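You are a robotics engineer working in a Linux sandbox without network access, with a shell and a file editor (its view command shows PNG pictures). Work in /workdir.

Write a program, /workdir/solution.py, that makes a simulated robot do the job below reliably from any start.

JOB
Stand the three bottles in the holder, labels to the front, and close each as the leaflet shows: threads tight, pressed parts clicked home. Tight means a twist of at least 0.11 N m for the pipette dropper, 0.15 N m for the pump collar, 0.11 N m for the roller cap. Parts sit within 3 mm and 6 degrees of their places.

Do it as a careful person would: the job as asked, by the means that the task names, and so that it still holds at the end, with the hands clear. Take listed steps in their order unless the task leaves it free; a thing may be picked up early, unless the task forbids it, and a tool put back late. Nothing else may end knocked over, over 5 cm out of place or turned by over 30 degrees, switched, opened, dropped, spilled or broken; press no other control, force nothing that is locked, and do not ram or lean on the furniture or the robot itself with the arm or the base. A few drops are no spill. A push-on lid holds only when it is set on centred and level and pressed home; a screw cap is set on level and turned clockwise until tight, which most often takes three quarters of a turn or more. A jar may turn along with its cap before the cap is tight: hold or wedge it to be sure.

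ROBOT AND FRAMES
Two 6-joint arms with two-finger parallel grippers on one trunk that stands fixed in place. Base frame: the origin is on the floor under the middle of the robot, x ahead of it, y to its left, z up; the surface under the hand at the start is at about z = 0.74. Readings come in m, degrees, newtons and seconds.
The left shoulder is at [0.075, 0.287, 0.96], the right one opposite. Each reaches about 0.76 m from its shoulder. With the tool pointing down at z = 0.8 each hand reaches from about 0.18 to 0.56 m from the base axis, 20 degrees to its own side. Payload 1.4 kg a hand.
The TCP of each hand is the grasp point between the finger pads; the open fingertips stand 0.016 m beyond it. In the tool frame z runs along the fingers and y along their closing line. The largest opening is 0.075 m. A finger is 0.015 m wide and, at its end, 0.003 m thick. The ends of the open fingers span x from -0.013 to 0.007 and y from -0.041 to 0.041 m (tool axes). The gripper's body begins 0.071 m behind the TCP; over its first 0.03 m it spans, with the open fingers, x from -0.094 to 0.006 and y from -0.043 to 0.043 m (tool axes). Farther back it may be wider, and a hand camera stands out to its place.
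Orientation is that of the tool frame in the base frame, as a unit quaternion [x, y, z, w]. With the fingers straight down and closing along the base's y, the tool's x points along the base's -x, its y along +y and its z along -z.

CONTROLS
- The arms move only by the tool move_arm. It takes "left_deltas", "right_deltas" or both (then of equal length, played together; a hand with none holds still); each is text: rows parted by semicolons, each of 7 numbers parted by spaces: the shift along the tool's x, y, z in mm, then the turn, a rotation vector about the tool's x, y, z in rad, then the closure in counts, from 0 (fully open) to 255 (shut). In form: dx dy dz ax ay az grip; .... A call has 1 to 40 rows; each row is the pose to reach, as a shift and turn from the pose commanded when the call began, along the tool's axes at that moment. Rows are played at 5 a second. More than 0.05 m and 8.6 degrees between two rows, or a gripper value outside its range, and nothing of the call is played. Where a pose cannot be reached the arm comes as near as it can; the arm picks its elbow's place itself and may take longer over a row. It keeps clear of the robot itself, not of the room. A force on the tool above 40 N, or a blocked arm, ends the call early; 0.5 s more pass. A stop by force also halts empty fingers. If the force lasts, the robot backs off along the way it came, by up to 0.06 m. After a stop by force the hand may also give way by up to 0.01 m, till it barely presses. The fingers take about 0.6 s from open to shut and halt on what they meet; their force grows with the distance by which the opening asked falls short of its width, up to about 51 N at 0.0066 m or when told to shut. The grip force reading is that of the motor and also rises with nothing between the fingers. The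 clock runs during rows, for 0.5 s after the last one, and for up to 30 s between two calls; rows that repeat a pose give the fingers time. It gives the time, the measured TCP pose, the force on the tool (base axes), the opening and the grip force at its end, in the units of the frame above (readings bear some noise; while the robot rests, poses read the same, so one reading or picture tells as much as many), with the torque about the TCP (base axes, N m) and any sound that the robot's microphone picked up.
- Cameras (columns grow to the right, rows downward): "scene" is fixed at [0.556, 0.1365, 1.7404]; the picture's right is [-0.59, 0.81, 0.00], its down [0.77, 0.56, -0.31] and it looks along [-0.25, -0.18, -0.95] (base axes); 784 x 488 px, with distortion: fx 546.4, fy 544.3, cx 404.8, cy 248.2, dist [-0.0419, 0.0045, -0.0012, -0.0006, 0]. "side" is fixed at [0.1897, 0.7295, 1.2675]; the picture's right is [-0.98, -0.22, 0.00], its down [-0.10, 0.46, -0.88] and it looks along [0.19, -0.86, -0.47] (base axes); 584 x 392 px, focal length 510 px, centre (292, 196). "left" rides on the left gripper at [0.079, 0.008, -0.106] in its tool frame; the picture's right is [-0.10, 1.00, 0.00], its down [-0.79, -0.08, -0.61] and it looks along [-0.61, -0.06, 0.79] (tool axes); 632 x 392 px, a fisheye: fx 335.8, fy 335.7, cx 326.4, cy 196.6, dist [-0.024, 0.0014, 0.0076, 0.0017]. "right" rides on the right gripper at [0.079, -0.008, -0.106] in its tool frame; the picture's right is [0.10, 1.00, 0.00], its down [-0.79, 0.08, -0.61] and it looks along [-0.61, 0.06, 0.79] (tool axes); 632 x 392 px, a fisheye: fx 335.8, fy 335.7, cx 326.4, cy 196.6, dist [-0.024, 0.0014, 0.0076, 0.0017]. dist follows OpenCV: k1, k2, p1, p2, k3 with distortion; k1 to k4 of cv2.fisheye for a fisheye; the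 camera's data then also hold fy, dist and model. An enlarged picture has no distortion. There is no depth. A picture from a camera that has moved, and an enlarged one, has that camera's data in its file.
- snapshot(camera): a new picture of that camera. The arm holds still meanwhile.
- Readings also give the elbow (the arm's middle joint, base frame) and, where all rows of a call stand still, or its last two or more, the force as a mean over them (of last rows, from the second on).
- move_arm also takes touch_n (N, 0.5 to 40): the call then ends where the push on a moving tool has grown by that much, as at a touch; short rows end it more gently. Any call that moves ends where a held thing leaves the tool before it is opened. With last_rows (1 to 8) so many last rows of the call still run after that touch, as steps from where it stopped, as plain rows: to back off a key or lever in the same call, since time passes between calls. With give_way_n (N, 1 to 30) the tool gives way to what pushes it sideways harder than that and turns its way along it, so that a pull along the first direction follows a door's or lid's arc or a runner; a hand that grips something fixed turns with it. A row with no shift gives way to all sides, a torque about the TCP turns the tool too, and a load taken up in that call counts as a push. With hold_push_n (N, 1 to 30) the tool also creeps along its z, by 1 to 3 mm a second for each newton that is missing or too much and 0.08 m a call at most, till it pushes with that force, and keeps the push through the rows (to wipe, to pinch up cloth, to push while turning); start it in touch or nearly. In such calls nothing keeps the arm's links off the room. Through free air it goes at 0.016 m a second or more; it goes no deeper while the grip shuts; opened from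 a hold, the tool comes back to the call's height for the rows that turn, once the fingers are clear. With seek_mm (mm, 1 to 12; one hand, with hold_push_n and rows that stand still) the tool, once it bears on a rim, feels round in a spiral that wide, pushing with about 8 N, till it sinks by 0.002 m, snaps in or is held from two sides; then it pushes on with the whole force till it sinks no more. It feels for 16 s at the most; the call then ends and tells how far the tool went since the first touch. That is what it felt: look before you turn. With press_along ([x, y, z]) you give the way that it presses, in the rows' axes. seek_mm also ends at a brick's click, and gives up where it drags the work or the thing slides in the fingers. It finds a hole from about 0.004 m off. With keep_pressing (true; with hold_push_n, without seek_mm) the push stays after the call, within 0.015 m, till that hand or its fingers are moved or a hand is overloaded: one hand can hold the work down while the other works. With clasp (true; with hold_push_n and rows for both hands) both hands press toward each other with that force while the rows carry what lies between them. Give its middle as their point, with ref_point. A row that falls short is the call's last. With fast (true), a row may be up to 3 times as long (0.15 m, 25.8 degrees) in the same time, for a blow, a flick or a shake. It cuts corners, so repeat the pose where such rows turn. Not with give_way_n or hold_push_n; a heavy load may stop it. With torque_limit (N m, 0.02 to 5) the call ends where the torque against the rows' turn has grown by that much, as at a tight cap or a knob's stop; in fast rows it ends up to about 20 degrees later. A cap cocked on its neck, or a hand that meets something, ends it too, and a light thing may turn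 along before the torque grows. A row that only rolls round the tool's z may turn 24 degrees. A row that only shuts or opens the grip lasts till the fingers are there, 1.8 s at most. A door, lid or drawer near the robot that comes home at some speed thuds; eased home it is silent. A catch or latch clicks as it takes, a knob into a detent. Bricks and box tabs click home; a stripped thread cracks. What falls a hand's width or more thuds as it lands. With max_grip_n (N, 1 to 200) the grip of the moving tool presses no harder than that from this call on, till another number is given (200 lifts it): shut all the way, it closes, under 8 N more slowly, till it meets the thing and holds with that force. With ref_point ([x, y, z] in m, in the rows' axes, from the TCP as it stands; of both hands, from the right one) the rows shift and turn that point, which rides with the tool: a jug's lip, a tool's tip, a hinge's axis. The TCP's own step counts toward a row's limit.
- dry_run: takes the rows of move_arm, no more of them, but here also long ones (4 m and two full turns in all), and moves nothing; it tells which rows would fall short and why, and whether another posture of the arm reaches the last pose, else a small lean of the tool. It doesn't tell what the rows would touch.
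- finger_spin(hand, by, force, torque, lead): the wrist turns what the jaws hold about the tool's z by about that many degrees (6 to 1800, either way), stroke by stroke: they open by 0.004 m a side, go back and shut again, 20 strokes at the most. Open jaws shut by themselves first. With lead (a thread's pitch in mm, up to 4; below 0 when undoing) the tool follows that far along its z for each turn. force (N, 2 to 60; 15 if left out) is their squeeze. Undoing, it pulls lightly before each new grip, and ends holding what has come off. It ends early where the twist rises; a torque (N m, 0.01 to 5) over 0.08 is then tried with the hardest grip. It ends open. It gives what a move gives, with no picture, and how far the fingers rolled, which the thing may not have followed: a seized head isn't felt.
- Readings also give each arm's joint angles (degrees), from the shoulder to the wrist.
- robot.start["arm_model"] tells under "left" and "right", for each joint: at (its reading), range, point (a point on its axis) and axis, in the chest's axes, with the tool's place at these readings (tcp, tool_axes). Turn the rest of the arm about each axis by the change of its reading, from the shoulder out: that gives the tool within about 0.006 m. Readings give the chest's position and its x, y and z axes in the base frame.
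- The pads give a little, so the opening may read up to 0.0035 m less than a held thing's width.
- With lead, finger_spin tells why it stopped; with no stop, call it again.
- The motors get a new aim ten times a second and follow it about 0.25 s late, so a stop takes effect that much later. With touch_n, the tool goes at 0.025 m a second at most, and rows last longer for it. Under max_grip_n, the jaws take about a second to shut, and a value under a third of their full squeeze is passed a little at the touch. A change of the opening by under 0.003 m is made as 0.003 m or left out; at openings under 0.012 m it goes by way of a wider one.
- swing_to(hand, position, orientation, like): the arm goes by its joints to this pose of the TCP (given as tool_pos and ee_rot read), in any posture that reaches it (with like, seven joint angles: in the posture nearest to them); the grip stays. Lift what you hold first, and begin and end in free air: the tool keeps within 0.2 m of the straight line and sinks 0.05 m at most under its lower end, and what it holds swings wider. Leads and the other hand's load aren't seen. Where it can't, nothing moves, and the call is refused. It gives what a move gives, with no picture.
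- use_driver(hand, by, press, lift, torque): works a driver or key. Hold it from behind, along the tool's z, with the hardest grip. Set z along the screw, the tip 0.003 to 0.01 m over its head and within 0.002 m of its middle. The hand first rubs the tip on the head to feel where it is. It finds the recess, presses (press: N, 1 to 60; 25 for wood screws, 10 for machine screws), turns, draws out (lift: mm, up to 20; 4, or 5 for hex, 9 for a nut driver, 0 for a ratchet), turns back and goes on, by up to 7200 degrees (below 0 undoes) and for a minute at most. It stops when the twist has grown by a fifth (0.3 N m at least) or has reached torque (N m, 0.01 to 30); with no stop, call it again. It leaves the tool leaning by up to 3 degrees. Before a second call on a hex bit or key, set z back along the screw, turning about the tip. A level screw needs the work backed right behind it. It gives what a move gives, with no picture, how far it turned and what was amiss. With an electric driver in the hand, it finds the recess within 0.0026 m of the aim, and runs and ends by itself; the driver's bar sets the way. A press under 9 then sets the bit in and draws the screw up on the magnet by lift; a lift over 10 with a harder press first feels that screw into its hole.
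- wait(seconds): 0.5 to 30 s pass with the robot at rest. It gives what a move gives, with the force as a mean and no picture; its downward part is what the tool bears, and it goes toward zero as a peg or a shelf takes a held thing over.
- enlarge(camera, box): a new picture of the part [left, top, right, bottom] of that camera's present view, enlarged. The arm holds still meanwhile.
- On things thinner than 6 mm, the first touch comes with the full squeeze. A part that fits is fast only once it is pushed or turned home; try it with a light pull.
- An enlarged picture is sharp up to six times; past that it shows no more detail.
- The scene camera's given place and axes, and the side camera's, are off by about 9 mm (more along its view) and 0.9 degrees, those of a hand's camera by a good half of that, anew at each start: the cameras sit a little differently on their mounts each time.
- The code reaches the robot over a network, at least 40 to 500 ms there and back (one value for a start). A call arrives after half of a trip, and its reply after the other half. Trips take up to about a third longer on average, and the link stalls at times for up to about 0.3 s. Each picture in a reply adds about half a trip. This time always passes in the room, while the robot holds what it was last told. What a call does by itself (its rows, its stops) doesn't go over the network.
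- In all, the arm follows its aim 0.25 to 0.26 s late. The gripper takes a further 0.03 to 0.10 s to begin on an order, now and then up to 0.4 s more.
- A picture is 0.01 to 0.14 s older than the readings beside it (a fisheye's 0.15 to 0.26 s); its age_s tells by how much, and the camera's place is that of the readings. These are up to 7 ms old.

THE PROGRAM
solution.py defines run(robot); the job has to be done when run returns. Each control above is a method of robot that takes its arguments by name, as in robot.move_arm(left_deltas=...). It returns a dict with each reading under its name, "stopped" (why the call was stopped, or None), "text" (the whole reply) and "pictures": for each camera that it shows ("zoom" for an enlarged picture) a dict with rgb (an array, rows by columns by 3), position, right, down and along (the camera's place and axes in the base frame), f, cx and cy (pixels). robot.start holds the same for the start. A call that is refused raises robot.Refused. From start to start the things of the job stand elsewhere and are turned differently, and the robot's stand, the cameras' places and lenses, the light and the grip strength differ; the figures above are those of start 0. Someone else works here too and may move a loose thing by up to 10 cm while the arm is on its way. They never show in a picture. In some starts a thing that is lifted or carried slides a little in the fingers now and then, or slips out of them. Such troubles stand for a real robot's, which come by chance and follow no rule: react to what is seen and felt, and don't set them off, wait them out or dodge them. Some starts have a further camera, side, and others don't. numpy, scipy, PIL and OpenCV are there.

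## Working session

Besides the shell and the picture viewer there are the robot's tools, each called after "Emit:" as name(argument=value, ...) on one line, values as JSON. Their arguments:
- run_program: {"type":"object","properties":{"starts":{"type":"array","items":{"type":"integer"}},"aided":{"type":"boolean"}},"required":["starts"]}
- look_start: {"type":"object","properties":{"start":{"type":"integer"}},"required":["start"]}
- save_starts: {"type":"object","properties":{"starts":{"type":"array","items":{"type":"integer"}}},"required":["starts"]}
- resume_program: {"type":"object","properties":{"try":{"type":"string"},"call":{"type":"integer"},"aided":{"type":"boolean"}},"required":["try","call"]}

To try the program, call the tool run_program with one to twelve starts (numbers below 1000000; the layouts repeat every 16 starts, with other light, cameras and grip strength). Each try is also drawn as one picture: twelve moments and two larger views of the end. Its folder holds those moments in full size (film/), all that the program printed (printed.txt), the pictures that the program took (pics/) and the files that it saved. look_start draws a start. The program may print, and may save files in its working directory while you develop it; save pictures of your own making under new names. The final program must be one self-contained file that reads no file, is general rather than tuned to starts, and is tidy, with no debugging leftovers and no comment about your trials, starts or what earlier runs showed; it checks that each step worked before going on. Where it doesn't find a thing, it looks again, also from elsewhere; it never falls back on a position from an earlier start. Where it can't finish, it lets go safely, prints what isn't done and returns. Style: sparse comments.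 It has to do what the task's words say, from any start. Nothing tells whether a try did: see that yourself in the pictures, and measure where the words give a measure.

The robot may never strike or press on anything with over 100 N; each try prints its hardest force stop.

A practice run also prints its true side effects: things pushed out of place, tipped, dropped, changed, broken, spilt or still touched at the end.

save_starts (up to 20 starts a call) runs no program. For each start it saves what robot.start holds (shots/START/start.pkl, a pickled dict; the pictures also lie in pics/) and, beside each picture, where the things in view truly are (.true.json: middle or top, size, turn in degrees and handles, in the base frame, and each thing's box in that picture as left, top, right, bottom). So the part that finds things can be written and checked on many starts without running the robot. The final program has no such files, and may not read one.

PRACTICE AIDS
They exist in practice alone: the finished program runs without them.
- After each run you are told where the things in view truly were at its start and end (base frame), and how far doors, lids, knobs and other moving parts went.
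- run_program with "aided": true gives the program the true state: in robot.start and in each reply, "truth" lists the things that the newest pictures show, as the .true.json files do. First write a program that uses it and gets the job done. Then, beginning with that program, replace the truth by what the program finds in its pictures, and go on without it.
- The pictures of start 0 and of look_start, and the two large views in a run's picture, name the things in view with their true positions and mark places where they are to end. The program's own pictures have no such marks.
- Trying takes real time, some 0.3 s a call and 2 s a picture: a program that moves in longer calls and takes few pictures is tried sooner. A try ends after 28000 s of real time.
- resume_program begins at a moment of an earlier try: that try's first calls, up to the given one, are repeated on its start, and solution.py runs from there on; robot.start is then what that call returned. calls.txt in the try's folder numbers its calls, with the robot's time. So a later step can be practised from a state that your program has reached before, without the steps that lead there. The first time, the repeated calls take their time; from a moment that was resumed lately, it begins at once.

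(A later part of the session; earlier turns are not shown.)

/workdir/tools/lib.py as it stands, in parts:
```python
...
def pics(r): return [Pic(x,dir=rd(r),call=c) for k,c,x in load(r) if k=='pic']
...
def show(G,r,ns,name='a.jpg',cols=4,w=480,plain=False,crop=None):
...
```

Emit:
run_program(starts=[2,3,4,8,11,15], aided=true)

```text
start 2: the program ran to its end; ended at 880 s after 304 calls; force stops 0; side effects: none; picture: runs/034_start2/film.png
truly, at the start (base frame, m): capping holder middle [0.391, -0.19, 0.758], turned -172.0 degrees; dropper show bottle middle [0.533, 0.057, 0.781], turned -86.0 degrees; spray show bottle middle [0.457, 0.136, 0.781], turned -86.0 degrees; roller show bottle middle [0.532, 0.141, 0.781], turned -86.0 degrees; spray pump middle [0.483, -0.41, 0.789], turned -92.0 degrees; neck wiper middle [0.419, -0.322, 0.75], turned -92.0 degrees; pipette dropper middle [0.32, -0.43, 0.757], turned 35.0 degrees; pump collar middle [0.416, -0.422, 0.751], turned -92.0 degrees; spray button middle [0.344, -0.37, 0.751], turned -92.0 degrees; spray cover middle [0.391, 0.131, 0.767], turned -86.0 degrees; roller ball middle [0.417, -0.372, 0.755], turned -92.0 degrees; roller cap middle [0.418, 0.049, 0.759], turned -86.0 degrees; closure tray middle [0.412, -0.372, 0.774], turned -92.0 degrees; face cloth middle [0.596, 0.366, 0.758], its own corners [[0.694, 0.454, 0.756], [0.505, 0.455, 0.747], [0.496, 0.303, 0.747], [0.694, 0.276, 0.751]], 39% lying open; face cloth tray middle [0.595, 0.365, 0.76], turned -90.0 degrees; show bottle tray middle [0.465, 0.094, 0.745], turned -86.0 degrees
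truly, at the end (base frame, m): capping holder middle [0.391, -0.19, 0.758], turned -172.0 degrees; dropper show bottle middle [0.455, -0.185, 0.791], turned -172.0 degrees; spray show bottle middle [0.392, -0.194, 0.791], turned -172.0 degrees; roller show bottle middle [0.328, -0.203, 0.791], turned -172.0 degrees; spray pump middle [0.483, -0.41, 0.789], turned -92.0 degrees; neck wiper middle [0.419, -0.322, 0.75], turned -92.0 degrees; pipette dropper middle [0.32, -0.43, 0.757], turned 35.0 degrees; pump collar middle [0.416, -0.422, 0.751], turned -92.0 degrees; spray button middle [0.344, -0.37, 0.751], turned -92.0 degrees; spray cover middle [0.391, 0.131, 0.767], turned -86.0 degrees; roller ball middle [0.417, -0.372, 0.755], turned -92.0 degrees; roller cap middle [0.418, 0.049, 0.759], turned -86.0 degrees
[49] dropped brown bottle in row 6
[140] dropped green bottle in row 6
[231] dropped blue bottle in row 7
not home [] t=880

start 3: the program ran to its end; ended at 730 s after 305 calls; force stops 0; side effects: none; picture: runs/034_start3/film.png
truly, at the start (base frame, m): capping holder middle [0.493, -0.075, 0.758], turned -154.0 degrees; dropper show bottle middle [0.609, 0.079, 0.781], turned -88.0 degrees; spray show bottle middle [0.536, 0.16, 0.781], turned -88.0 degrees; roller show bottle middle [0.611, 0.163, 0.781], turned -88.0 degrees; spray pump middle [0.605, -0.407, 0.789], turned -88.0 degrees; neck wiper middle [0.535, -0.323, 0.75], turned -88.0 degrees; pipette dropper middle [0.605, -0.28, 0.754], turned 151.0 degrees; pump collar middle [0.538, -0.423, 0.751], turned -88.0 degrees; spray button middle [0.464, -0.375, 0.751], turned -88.0 degrees; spray cover middle [0.469, 0.158, 0.767], turned -88.0 degrees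; roller ball middle [0.537, -0.373, 0.755], turned -88.0 degrees; roller cap middle [0.494, 0.075, 0.759], turned -88.0 degrees; show bottle tray middle [0.543, 0.119, 0.745], turned -88.0 degrees; closure tray middle [0.532, -0.373, 0.774], turned -88.0 degrees
truly, at the end (base frame, m): capping holder middle [0.493, -0.075, 0.758], turned -154.0 degrees; dropper show bottle middle [0.511, 0.123, 0.781], turned 144.0 degrees; spray show bottle middle [0.495, -0.078, 0.791], turned -154.0 degrees; roller show bottle middle [0.437, -0.107, 0.791], turned -154.0 degrees; spray pump middle [0.605, -0.407, 0.789], turned -88.0 degrees; neck wiper middle [0.535, -0.323, 0.75], turned -88.0 degrees; pipette dropper middle [0.605, -0.28, 0.754], turned 151.0 degrees; pump collar middle [0.538, -0.423, 0.751], turned -88.0 degrees; spray button middle [0.464, -0.375, 0.751], turned -88.0 degrees; spray cover middle [0.469, 0.158, 0.767], turned -88.0 degrees; roller ball middle [0.537, -0.373, 0.755], turned -88.0 degrees; roller cap middle [0.494, 0.075, 0.759], turned -88.0 degrees
[45] dropped brown bottle in row 7
[98] the right arm was stopped: stopped in row 5 (right hand): the held thing left the tool; the commanded pose is now the measured one
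[118] the label of the brown bottle can't be made out
[134] the label of the brown bottle can't be made out
[150] the label of the brown bottle can't be made out
[166] the label of the brown bottle can't be made out
[182] the label of the brown bottle can't be made out
[198] the label of the brown bottle can't be made out
[214] the label of the brown bottle can't be made out
[227] dropped green bottle in row 5
[273] dropped blue bottle in row 4
not home ['brown bottle'] t=730

start 4: the program ran to its end; ended at 1113 s after 403 calls; force stops 0; side effects: none; picture: runs/034_start4/film.png
truly, at the start (base frame, m): capping holder middle [0.544, -0.163, 0.758], turned -22.0 degrees; dropper show bottle middle [0.587, 0.021, 0.781], turned -126.0 degrees; spray show bottle middle [0.579, 0.13, 0.781], turned -126.0 degrees; roller show bottle middle [0.64, 0.086, 0.781], turned -126.0 degrees; spray pump middle [0.602, -0.401, 0.789], turned -85.0 degrees; neck wiper middle [0.528, -0.322, 0.75], turned -85.0 degrees; pipette dropper middle [0.487, -0.451, 0.757], turned 82.0 degrees; pump collar middle [0.537, -0.421, 0.751], turned -85.0 degrees; spray button middle [0.46, -0.378, 0.751], turned -85.0 degrees; spray cover middle [0.525, 0.169, 0.767], turned -126.0 degrees; roller ball middle [0.532, -0.371, 0.755], turned -85.0 degrees; roller cap middle [0.494, 0.088, 0.759], turned -126.0 degrees; closure tray middle [0.527, -0.372, 0.774], turned -85.0 degrees; show bottle tray middle [0.559, 0.093, 0.745], turned -126.0 degrees
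truly, at the end (base frame, m): capping holder middle [0.544, -0.163, 0.758], turned -22.0 degrees; dropper show bottle middle [0.486, -0.135, 0.791], turned -22.0 degrees; spray show bottle middle [0.545, -0.159, 0.791], turned -22.0 degrees; roller show bottle middle [0.618, 0.008, 0.761], turned 115.0 degrees; spray pump middle [0.602, -0.401, 0.789], turned -85.0 degrees; neck wiper middle [0.528, -0.322, 0.75], turned -85.0 degrees; pipette dropper middle [0.461, -0.447, 0.757], turned 171.0 degrees; pump collar middle [0.537, -0.421, 0.751], turned -85.0 degrees; spray button middle [0.46, -0.378, 0.751], turned -85.0 degrees; spray cover middle [0.53, 0.161, 0.767], turned -124.0 degrees; roller ball middle [0.532, -0.371, 0.755], turned -85.0 degrees; roller cap middle [0.437, -0.02, 0.756], turned -158.0 degrees; show bottle tray middle [0.566, 0.088, 0.745], turned -124.0 degrees; show bottle leaflet middle [0.86, -0.228, 0.873], turned -100.0 degrees; closure tray middle [0.527, -0.372, 0.774], turned -85.0 degrees; face cloth middle [0.696, 0.366, 0.758], its own corners [[0.794, 0.454, 0.756], [0.605, 0.455, 0.747], [0.596, 0.303, 0.747], [0.794, 0.276, 0.751]], 39% lying open
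[45] dropped brown bottle in row 7
[73] the right arm was stopped: stopped in row 5 (right hand): the held thing left the tool; the commanded pose is now the measured one
[144] dropped green bottle in row 8
[252] dropped blue bottle in row 8
[289] the fingers missed the blue bottle
[304] the fingers missed the blue bottle
[322] the fingers missed the blue bottle
[337] the fingers missed the blue bottle
[354] the fingers missed the blue bottle
[371] the fingers missed the blue bottle
[387] the fingers missed the blue bottle
[403] the fingers missed the blue bottle
FAILED work Enough()
not home ['blue bottle'] t=1113

start 8: the program ran to its end; ended at 430 s after 182 calls; force stops 0; side effects: none; picture: runs/034_start8/film.png
truly, at the start (base frame, m): capping holder middle [0.392, 0.003, 0.758], turned -97.0 degrees; dropper show bottle middle [0.485, 0.188, 0.781], turned -105.0 degrees; spray show bottle middle [0.438, 0.287, 0.781], turned -105.0 degrees; roller show bottle middle [0.511, 0.268, 0.781], turned -105.0 degrees; spray pump middle [0.481, -0.295, 0.789], turned -91.0 degrees; neck wiper middle [0.415, -0.208, 0.75], turned -91.0 degrees; pipette dropper middle [0.483, -0.184, 0.764], turned 162.0 degrees; pump collar middle [0.414, -0.308, 0.751], turned -91.0 degrees; spray button middle [0.342, -0.257, 0.751], turned -91.0 degrees; spray cover middle [0.373, 0.304, 0.767], turned -105.0 degrees; roller ball middle [0.415, -0.258, 0.755], turned -91.0 degrees; roller cap middle [0.373, 0.217, 0.759], turned -105.0 degrees; closure tray middle [0.41, -0.258, 0.774], turned -91.0 degrees; show bottle tray middle [0.432, 0.245, 0.745], turned -105.0 degrees
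truly, at the end (base frame, m): capping holder middle [0.392, 0.003, 0.758], turned -97.0 degrees; dropper show bottle middle [0.403, 0.066, 0.791], turned -97.0 degrees; spray show bottle middle [0.395, 0.003, 0.791], turned -97.0 degrees; roller show bottle middle [0.388, -0.061, 0.791], turned -97.0 degrees; spray pump middle [0.481, -0.295, 0.789], turned -91.0 degrees; neck wiper middle [0.415, -0.208, 0.75], turned -91.0 degrees; pipette dropper middle [0.483, -0.184, 0.764], turned 162.0 degrees; pump collar middle [0.414, -0.308, 0.751], turned -91.0 degrees; spray button middle [0.342, -0.257, 0.751], turned -91.0 degrees; spray cover middle [0.373, 0.304, 0.767], turned -105.0 degrees; roller ball middle [0.415, -0.258, 0.755], turned -91.0 degrees; roller cap middle [0.373, 0.217, 0.759], turned -105.0 degrees
[43] dropped brown bottle in row 8
[115] dropped green bottle in row 5
[157] dropped blue bottle in row 8
not home [] t=430

start 11: the program ran to its end; ended at 489 s after 211 calls; force stops 0; side effects: none; picture: runs/034_start11/film.png
truly, at the start (base frame, m): capping holder middle [0.586, -0.122, 0.758], turned -85.0 degrees; dropper show bottle middle [0.584, 0.105, 0.781], turned -88.0 degrees; spray show bottle middle [0.511, 0.187, 0.781], turned -88.0 degrees; roller show bottle middle [0.586, 0.189, 0.781], turned -88.0 degrees; spray pump middle [0.603, -0.382, 0.789], turned -81.0 degrees; neck wiper middle [0.523, -0.307, 0.75], turned -81.0 degrees; pipette dropper middle [0.461, -0.321, 0.757], turned 155.0 degrees; pump collar middle [0.539, -0.406, 0.751], turned -81.0 degrees; spray button middle [0.459, -0.368, 0.751], turned -81.0 degrees; spray cover middle [0.444, 0.184, 0.767], turned -88.0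 degrees; roller ball middle [0.531, -0.357, 0.755], turned -81.0 degrees; roller cap middle [0.469, 0.101, 0.759], turned -88.0 degrees; closure tray middle [0.526, -0.357, 0.774], turned -81.0 degrees; show bottle tray middle [0.518, 0.145, 0.745], turned -88.0 degrees
truly, at the end (base frame, m): capping holder middle [0.586, -0.122, 0.758], turned -85.0 degrees; dropper show bottle middle [0.583, -0.059, 0.791], turned -85.0 degrees; spray show bottle middle [0.589, -0.122, 0.791], turned -84.0 degrees; roller show bottle middle [0.595, -0.186, 0.791], turned -84.0 degrees; spray pump middle [0.603, -0.382, 0.789], turned -81.0 degrees; neck wiper middle [0.523, -0.307, 0.75], turned -81.0 degrees; pipette dropper middle [0.461, -0.321, 0.757], turned 155.0 degrees; pump collar middle [0.539, -0.406, 0.751], turned -81.0 degrees; spray button middle [0.459, -0.368, 0.751], turned -81.0 degrees; spray cover middle [0.444, 0.184, 0.767], turned -88.0 degrees; roller ball middle [0.531, -0.357, 0.755], turned -81.0 degrees; roller cap middle [0.469, 0.101, 0.759], turned -88.0 degrees
[41] dropped brown bottle in row 8
[110] dropped green bottle in row 8
[161] dropped blue bottle in row 6
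not home [] t=489

start 15: the program ran to its end; ended at 541 s after 235 calls; force stops 0; side effects: none; picture: runs/034_start15/film.png
truly, at the start (base frame, m): capping holder middle [0.513, 0.033, 0.758], turned -66.0 degrees; dropper show bottle middle [0.577, 0.238, 0.781], turned -96.0 degrees; spray show bottle middle [0.515, 0.328, 0.781], turned -96.0 degrees; roller show bottle middle [0.59, 0.321, 0.781], turned -96.0 degrees; spray pump middle [0.538, -0.257, 0.789], turned -90.0 degrees; neck wiper middle [0.476, -0.166, 0.751], turned -71.0 degrees; pipette dropper middle [0.481, -0.142, 0.761], turned 31.0 degrees; pump collar middle [0.471, -0.271, 0.751], turned -90.0 degrees; spray button middle [0.398, -0.22, 0.751], turned -90.0 degrees; spray cover middle [0.448, 0.335, 0.767], turned -96.0 degrees; roller ball middle [0.471, -0.221, 0.755], turned -90.0 degrees; roller cap middle [0.462, 0.249, 0.759], turned -96.0 degrees; closure tray middle [0.466, -0.221, 0.774], turned -90.0 degrees
truly, at the end (base frame, m): capping holder middle [0.513, 0.033, 0.758], turned -66.0 degrees; dropper show bottle middle [0.49, 0.093, 0.791], turned 114.0 degrees; spray show bottle middle [0.516, 0.033, 0.791], turned -66.0 degrees; roller show bottle middle [0.732, 0.188, 0.757], turned 126.0 degrees; spray pump middle [0.538, -0.257, 0.789], turned -90.0 degrees; neck wiper middle [0.476, -0.166, 0.751], turned -71.0 degrees; pipette dropper middle [0.481, -0.142, 0.761], turned 31.0 degrees; pump collar middle [0.471, -0.271, 0.751], turned -90.0 degrees; spray button middle [0.398, -0.22, 0.751], turned -90.0 degrees; spray cover middle [0.448, 0.335, 0.767], turned -96.0 degrees; roller ball middle [0.471, -0.221, 0.755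], turned -90.0 degrees; roller cap middle [0.462, 0.249, 0.759], turned -96.0 degrees
[47] dropped brown bottle in row 5
[108] dropped green bottle in row 5
[153] dropped blue bottle in row 7
[177] the fingers come down on something beside the blue bottle
[188] the fingers come down on something beside the blue bottle
[196] the left arm can't reach
[207] the fingers come down on something beside the blue bottle
[217] the fingers come down on something beside the blue bottle
[227] the fingers come down on something beside the blue bottle
[231] no arm can take the blue bottle to its place
[234] no arm can take the blue bottle to its place
not home ['blue bottle'] t=541
```

```bash
cd /workdir && cat tools/l.sh && grep -E "=====|TROUBLE|FOUND|GLIMPS|label|PLAN [bg]|put down|left " runs/034_start15/log.txt | awk '/TROUBLE/{f=1} f' | cut -c1-190 | head -24
```

```text
#!/bin/bash
# l.sh RUN.START from to [grep -v pattern] [width]
d=$(printf "runs/%03d_start%s" ${1%.*} ${1#*.})
awk -v a=$2 -v b=$3 '{ if (match($0,/^\[[0-9]+\]/)) n=substr($0,2,RLENGTH-2)+0; if(n>=a&&n<=b) print }' /workdir/$d/log.txt | grep -vE "${4:-ZZZ}" | sed -E 's/  +/ /g; s/\[ /[/g; s/ \]/]/g; s/ bottle//g; s/surprise/s/; s/ size -?[0-9.]+%//' | cut -c1-${5:-190}
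[44] TROUBLE dropped brown bottle in row 5
[47] ===== brown bottle t=100 real 158
[47] LOOK left [544.34 156.32 740.  ] 0 ['brown bottle']
[50]   label brown bottle {3: 0.079}
[50]  GLIMPSED brown bottle [601.94 223.29 779.28] [-0.01  0.01  1.  ] <brown  [588 237 744 818] y-96 t0>
[53] LOOK left [601.94 223.29 740.  ] 0.700 ['brown bottle']
[56]   label brown bottle {}
[56]  FOUND brown bottle [595.16 221.91 779.12] [-0. -0.  1.] <brown  [588 237 744 818] y-96 t0>
[56] PLAN brown bottle 4.961 left h 48 lean 22 spin 270 bank 0 via (array([495.66, 498.05, 744.03]), 350)
[64] ===== held brown bottle t=154 real 287
[68]  put down 1.554 [-0.6  0.   1.3] <brown  [481 510 746 821] y-107 t1>
[71]  left brown bottle [497.06 501.58 743.95] [ 0.29 -0.81 71.92] <brown  [482 509 740 814] y-107 t0>
[71] ===== brown bottle t=166 real 304
[71] PLAN brown bottle 0.341 left h 48 lean 15 spin 0 bank 0 via None
[79] ===== held brown bottle t=182 real 320
[82] ===== over brown bottle t=189 real 332
[95]  left brown bottle [-65.85   0.02  14.23] [0.23 0.25 0.12] <brown  [490  93 754 828] y114 t0>
[95] ===== green bottle t=210 real 368
[95] PLAN green bottle 1.829 left h 48 lean 28 spin 90 bank 0 via None
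[103] ===== held green bottle t=225 real 383
[105] TROUBLE dropped green bottle in row 5
[108] ===== green bottle t=233 real 391
[108] LOOK left [547.62 254.88 740.  ] 0 ['green bottle']
[111]   label green bottle {2: 0.063}
```

```bash
cd /workdir && grep -E "=====|TROUBLE|FOUND|GLIMPS|label|PLAN [bg]|put down| left b|gripped" runs/034_start3/log.txt | awk '/TROUBLE/{f=1} f' | cut -c1-190 | head -34
```

```text
[42] TROUBLE dropped brown bottle in row 7
[45] ===== brown bottle t=97 real 136
[48]  GLIMPSED brown bottle [561.09  64.97 759.72] [-0.99  0.14 -0.02] <brown  [548  69 744 778] y-97 t90>
[53]  GLIMPSED brown bottle [572.72  66.14 760.79] [ 0.99 -0.14  0.  ] <brown  [548  69 744 778] y-97 t90>
[56]  FOUND brown bottle [554.99  70.16 763.46] [-0.99  0.15  0.02] <brown  [548  69 744 778] y-97 t90>
[56] PLAN brown bottle 8.999 left h 52 lean 40 spin 180 bank 0 via None
[64]  gripped 33.800 from 60.500 rows 7 force 30.000
[66] ===== held brown bottle t=180 real 307
[70]  put down 4.943 [0.1 0.9 3.9] <brown  [506 123 744 823] y141 t10>
[73]  left brown bottle [509.55 116.56 747.79] [ 1.5   0.3  50.22] <brown  [503 117 744 818] y141 t0>
[73] ===== brown bottle t=199 real 335
[75]   label brown bottle {2: -0.01}
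[77]   label brown bottle {3: -0.004}
[79]   label brown bottle {1: 0.088}
[79] PLAN brown bottle 7.437 right h 48 lean 34 spin 270 bank 0 via (array([ 500.81, -395.47,  743.84]), 340)
[90]  gripped 33.800 from 58.900 rows 6 force 30.600
[92] ===== held brown bottle t=256 real 386
[93] TROUBLE the right arm was stopped: stopped in row 5 (right hand): the held thing left the tool; the commanded pose is now the measured one
[98] ===== brown bottle t=265 real 393
[102]   label brown bottle {2: -0.006}
[102]  FOUND brown bottle [516.8  122.44 781.36] [-0.01  0.    1.  ] <brown  [511 123 744 818] y143 t0>
[104]   label brown bottle {}
[106]   label brown bottle {3: -0.006}
[108]   label brown bottle {}
[110]   label brown bottle {}
[112]   label brown bottle {}
[114]   label brown bottle {}
[114] TROUBLE the label of the brown bottle can't be made out
[118] ===== brown bottle t=318 real 456
[120]   label brown bottle {}
[122]   label brown bottle {}
[124]   label brown bottle {}
[126]   label brown bottle {}
[128]   label brown bottle {}
```

```bash
cd /workdir && bash tools/l.sh 34.4 252 304 " pic |settle|TEXT|fit (holder|white|rack|grey)|guesses" 200 | head -50
```

```text
[252] ===== blue t=658 real 853
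[252] LOOK left [588.46 43.51 740.] 0 ['blue']
[254] NOT SEEN rack
[254] NOT SEEN grey tray
[254] fit cover SLIP sup 0.67 weak 0.54 n 96 s 1.0 [-9.5 -1.28 -1.5 -0.21 3.82 -0.08]
[255] rivals [('blue', 0.7, 90), ('blue', 0.31, 72), ('blue', 0.51, 90), ('blue', 0.39, 90), ('blue', 0.4, 108), ('blue', 0.36, 72), ('blue', 0.24, 126), ('blue', 0.35, 28), ('blue', 0.33, 0), ('blue'
[255] fit blue sup 0.66 weak 0.52 n 278 s 3.1 [-1.72 5.23 -1.15 -2.08 -0.55 6.91]
[255] GLIMPSED blue [613.89 -7.65 762.78] [-0.56 -0.83 0.01] <blue b [593 9 744 778] y101 t90>
[255] LOOK left [613.89 -7.65 740.] 0.700 ['blue']
[255] LOOK left [613.89 -7.65 740.] -0.700 ['blue']
[255] LOOK left [588.46 43.51 740.] 0.900 ['blue']
[255] LOOK left [588.46 43.51 740.] -0.900 ['blue']
[255] LOOK left [588.46 43.51 740.] 0 ['blue']
[257] NOT SEEN rack
[257] NOT SEEN grey tray
[257] fit cover sup 0.65 weak 0.48 n 97 s 2.1 [-6.36 -1.67 -1.15 -0.11 0.78 0.01]
[258] rivals [('blue', 0.72, 90), ('blue', 0.43, 72), ('blue', 0.37, 108), ('blue', 0.63, 90), ('blue', 0.48, 126), ('blue', 0.34, 54), ('blue', 0.35, 72), ('blue', 0.39, 28), ('blue', 0.22, 90)]
[258] fit blue sup 0.72 weak 0.57 n 278 s 1.2 [3.9 1.2 1.02 -2.24 1.08 0.67]
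[258] GLIMPSED blue [599.9 -5.6 756.63] [-0.55 -0.83 -0.02] <blue b [593 9 744 778] y101 t90>
[259] rivals [('blue', 0.4, 28)]
[259] LOOK left [599.9 -5.6 740.] 0.700 ['blue']
[259] LOOK left [599.9 -5.6 740.] -0.700 ['blue']
[259] LOOK left [588.46 43.51 740.] 0.900 ['blue']
[259] LOOK left [588.46 43.51 740.] -0.900 ['blue']
[259] LOOK left [600. 0. 740.] 0 ['blue']
[261] NOT SEEN grey tray
[262] rivals [('blue', 0.58, 90), ('blue', 0.31, 72), ('blue', 0.57, 90), ('blue', 0.39, 126), ('blue', 0.35, 90), ('blue', 0.35, 72), ('blue', 0.35, 28), ('blue', 0.35, 108), ('blue', 0.32, 90), ('bl
[262] fit blue sup 0.58 weak 0.38 n 306 s 2.9 [6.45 -4.27 2.19 -0.23 -6.37 -12.36]
[262] GLIMPSED blue [593.53 -4.22 758.81] [-0.65 -0.76 0.11] <blue b [593 9 744 778] y101 t90>
[263] rivals [('blue', 0.41, 28), ('blue', 0.41, 0)]
[263] LOOK left [593.53 -4.22 740.] 0.700 ['blue']
[263] LOOK left [593.53 -4.22 740.] -0.700 ['blue']
[266] rivals [('blue', 0.42, 108), ('blue', 0.41, 90), ('blue', 0.51, 72), ('blue', 0.52, 90), ('blue', 0.4, 108), ('blue', 0.39, 28), ('blue', 0.35, 126), ('blue', 0.3, 28)]
[266] LOOK left [460. 0. 740.] 0 ['blue']
[268] NOT SEEN rack
[268] fit cap sup 0.69 weak 0.54 n 83 s 2.1 [-4.98 1.58 -0.93 0.2 0.72 0.19]
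[269] rivals [('blue', 0.7, 90), ('blue', 0.7, 72), ('blue', 0.45, 90), ('blue', 0.36, 126), ('blue', 0.24, 126), ('blue', 0.31, 108), ('blue', 0.32, 90)]
[269] fit blue sup 0.70 weak 0.54 n 282 s 4.2 [2.73 8.53 6.54 0.64 -1.24 1.19]
[269] FOUND blue [599.63 -15.2 759.17] [-0.59 -0.81 0.02] <blue b [593 9 744 778] y101 t90>
[269] PLAN direct blue inf here 11.670 there 1.704
[269] PLAN blue 21.979 right h 52 lean 22 spin 180 bank 30 via (array([462.45, -342.32, 743.87]), 280)
[272] fit blue sup 0.63 weak 0.43 n 208 s 3.2 [-0.09 -2.85 -6.81 -1.19 0.83 -0.42]
[272] hover [-4.68 -1.03 2.69] opening 53 play 3.915
[275] fit blue SLIP sup 0.68 weak 0.53 n 199 s 1.0 [-2.15 -5.39 -6.16 -1.63 0.95 -1.25]
[275] hover [-0.17 -3.89 1.99] opening 53 play 3.915
[277] fit blue sup 0.67 weak 0.55 n 203 s 0.9 [-0.42 -1.8 -2.25 -0.34 0.32 -0.24]
[277] hover [0.28 -2.41 2.23] opening 53 play 3.915
[277] close in [14.38 27.57 43.03] 53.024 seen
[280] fit blue sup 0.64 weak 0.47 n 343 s 2.1 [-1.66 -2.42 -2. -0.35 0.19 -0.16]
[280] close in [-0.64 4.06 2.18] 3.591 seen
```

```bash
cd /workdir && bash tools/l.sh 34.15 153 190 " pic |settle|TEXT|fit (holder|white|rack|grey|cap|cover)|guesses|rivals" 200 | head -40
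```

```text
[153] ===== blue t=322 real 511
[153] LOOK left [595.48 171.5 740.] 0 ['blue']
[155] NOT SEEN rack
[155] NOT SEEN white tray
[155] NOT SEEN grey tray
[156] LOOK left [595.48 171.5 740.] 0.900 ['blue']
[158] NOT SEEN rack
[158] NOT SEEN white tray
[158] NOT SEEN grey tray
[159] fit blue sup 0.69 weak 0.47 n 263 s 4.2 [17.19 -11.94 23.95 -5.73 -18.62 -1.1]
[159] GLIMPSED blue [702.27 172.62 753.76] [0.7 0.72 0.01] <blue b [697 196 740 774] y139 t90>
[159] LOOK left [702.27 172.62 740.] -0.700 ['blue']
[159] LOOK left [702.27 172.62 740.] 0 ['blue']
[161] NOT SEEN holder
[161] NOT SEEN rack
[161] NOT SEEN white tray
[161] NOT SEEN grey tray
[162] fit blue sup 0.43 weak 0.13 n 256 s 4.0 [17.61 -10.86 2.13 -4. -1.08 -2.76]
[162] GLIMPSED blue [704.97 181.7 756.11] [0.37 0.87 0.33] <blue b [697 196 740 774] y139 t90>
[162] LOOK left [595.48 171.5 740.] -0.900 ['blue']
[164] NOT SEEN white tray
[165] fit blue sup 0.79 weak 0.50 n 268 s 3.4 [2.45 -2.82 6.83 -3.46 -0.13 0.34]
[165] FOUND blue [704.88 187.18 755.83] [0.65 0.76 0.] <blue b [697 196 740 774] y139 t90>
[165] PLAN direct blue inf here 31.144 there 1.514
[165] PLAN blue 41.574 left h 52 lean 28 spin 0 bank -30 via (array([492.68, 498.27, 744.]), 240)
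[167] fit blue SLIP sup 0.79 weak 0.75 n 199 s 1.2 [-2.87 -3.2 -8. 1.78 0.77 -0.14]
[167] hover [3.54 8.72 10.5] opening 43 play 2.673
[170] fit blue sup 0.83 weak 0.75 n 196 s 1.1 [-1.2 -1.55 -2.34 0.45 0.32 -0.42]
[170] hover [0.73 4.22 1.16] opening 43 play 2.673
[173] fit blue sup 0.83 weak 0.77 n 191 s 0.6 [0.05 -0.13 -0.17 -0.02 0.1 -0.06]
[173] hover [1.27 1.29 3.66] opening 43 play 2.673
[173] close in [22.59 26.89 39.08] 52.509 seen
[174] TROUBLE the fingers come down on something beside the blue
[177] ===== blue t=414 real 656
[177] PLAN direct blue inf here 30.190 there 1.513
[177] PLAN blue 41.173 left h 52 lean 34 spin 0 bank -30 via (array([491.7 , 450.27, 743.94]), 240)
[179] fit blue SLIP sup 0.76 weak 0.56 n 178 s 3.5 [0.61 -14.23 8.13 6.73 -3.21 -1.68]
[179] hover [-20.25 4.65 -1.28] opening 43 play 2.745
[182] fit blue sup 0.73 weak 0.49 n 186 s 1.7 [-2.64 -3.73 4.13 -0.14 -0.47 -1.18]
[182] hover [-3.39 -1.45 2.17] opening 43 play 2.745
```

```bash
cd /workdir && bash tools/l.sh 34.4 280 290 "settle|TEXT|fit (holder|white|rack|grey)|guesses" 200 | head -24; bash tools/l.sh 34.15 166 175 "fit|hover|settle" 100; python3 - <<'E'
import sys; sys.path.insert(0,'/workdir')
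from tools.lib import *
src('a','b','c','d','e',g=globals())
P=pics('34.4');a=[p['n'] for p in P if 267<=p['at']<=290];print(a)
Q=pics('34.15');b=[p['n'] for p in Q if 163<=p['at']<=190];print(b)
show(globals(),'34.4',[a[0],a[1],a[4],a[-1]],'a1.jpg',4,420);show(globals(),'34.15',[b[0],b[1],b[4],b[6]],'a2.jpg',4,420)
cv2.imwrite('v/a.jpg',np.vstack([cv2.imread('v/a1.jpg'),cv2.imread('v/a2.jpg')]))
E
```

```text
[280] pic 112 f 846
[280] fit blue sup 0.64 weak 0.47 n 343 s 2.1 [-1.66 -2.42 -2. -0.35 0.19 -0.16]
[280] close in [-0.64 4.06 2.18] 3.591 seen
[281] close in [1.71 3.16 2.95] 4.486 
[282] close in [1.99 2.04 1.51] 2.866 
[283] pic 113 f 839
[283] fit blue sup 0.72 weak 0.56 n 347 s 2.2 [-0.09 -0.36 0.86 0.14 -0.22 0.32]
[283] close in [2.61 2.31 0.72] 2.562 seen
[284] gripped 38.200 from 52.800 rows 5 force 31.000
[285] gripped 38.200 from 38.200 rows 3 force 29.700
[285] TROUBLE the fingers missed the blue
[289] ===== blue t=803 real 1037
[289] PLAN direct blue inf here 11.572 there 1.698
[289] PLAN blue 21.504 left h 52 lean 22 spin 180 bank 30 via (array([551.27, 48. , 743.93]), 280)
[167] pic 72 f 454
[170] pic 73 f 444
[173] pic 74 f 443
[173] close in [22.59 26.89 39.08] 52.509 seen
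[174] TROUBLE the fingers come down on something beside the blue
[107, 108, 109, 110, 111, 112, 113]
[70, 71, 72, 73, 74, 75, 76, 77, 78]
```

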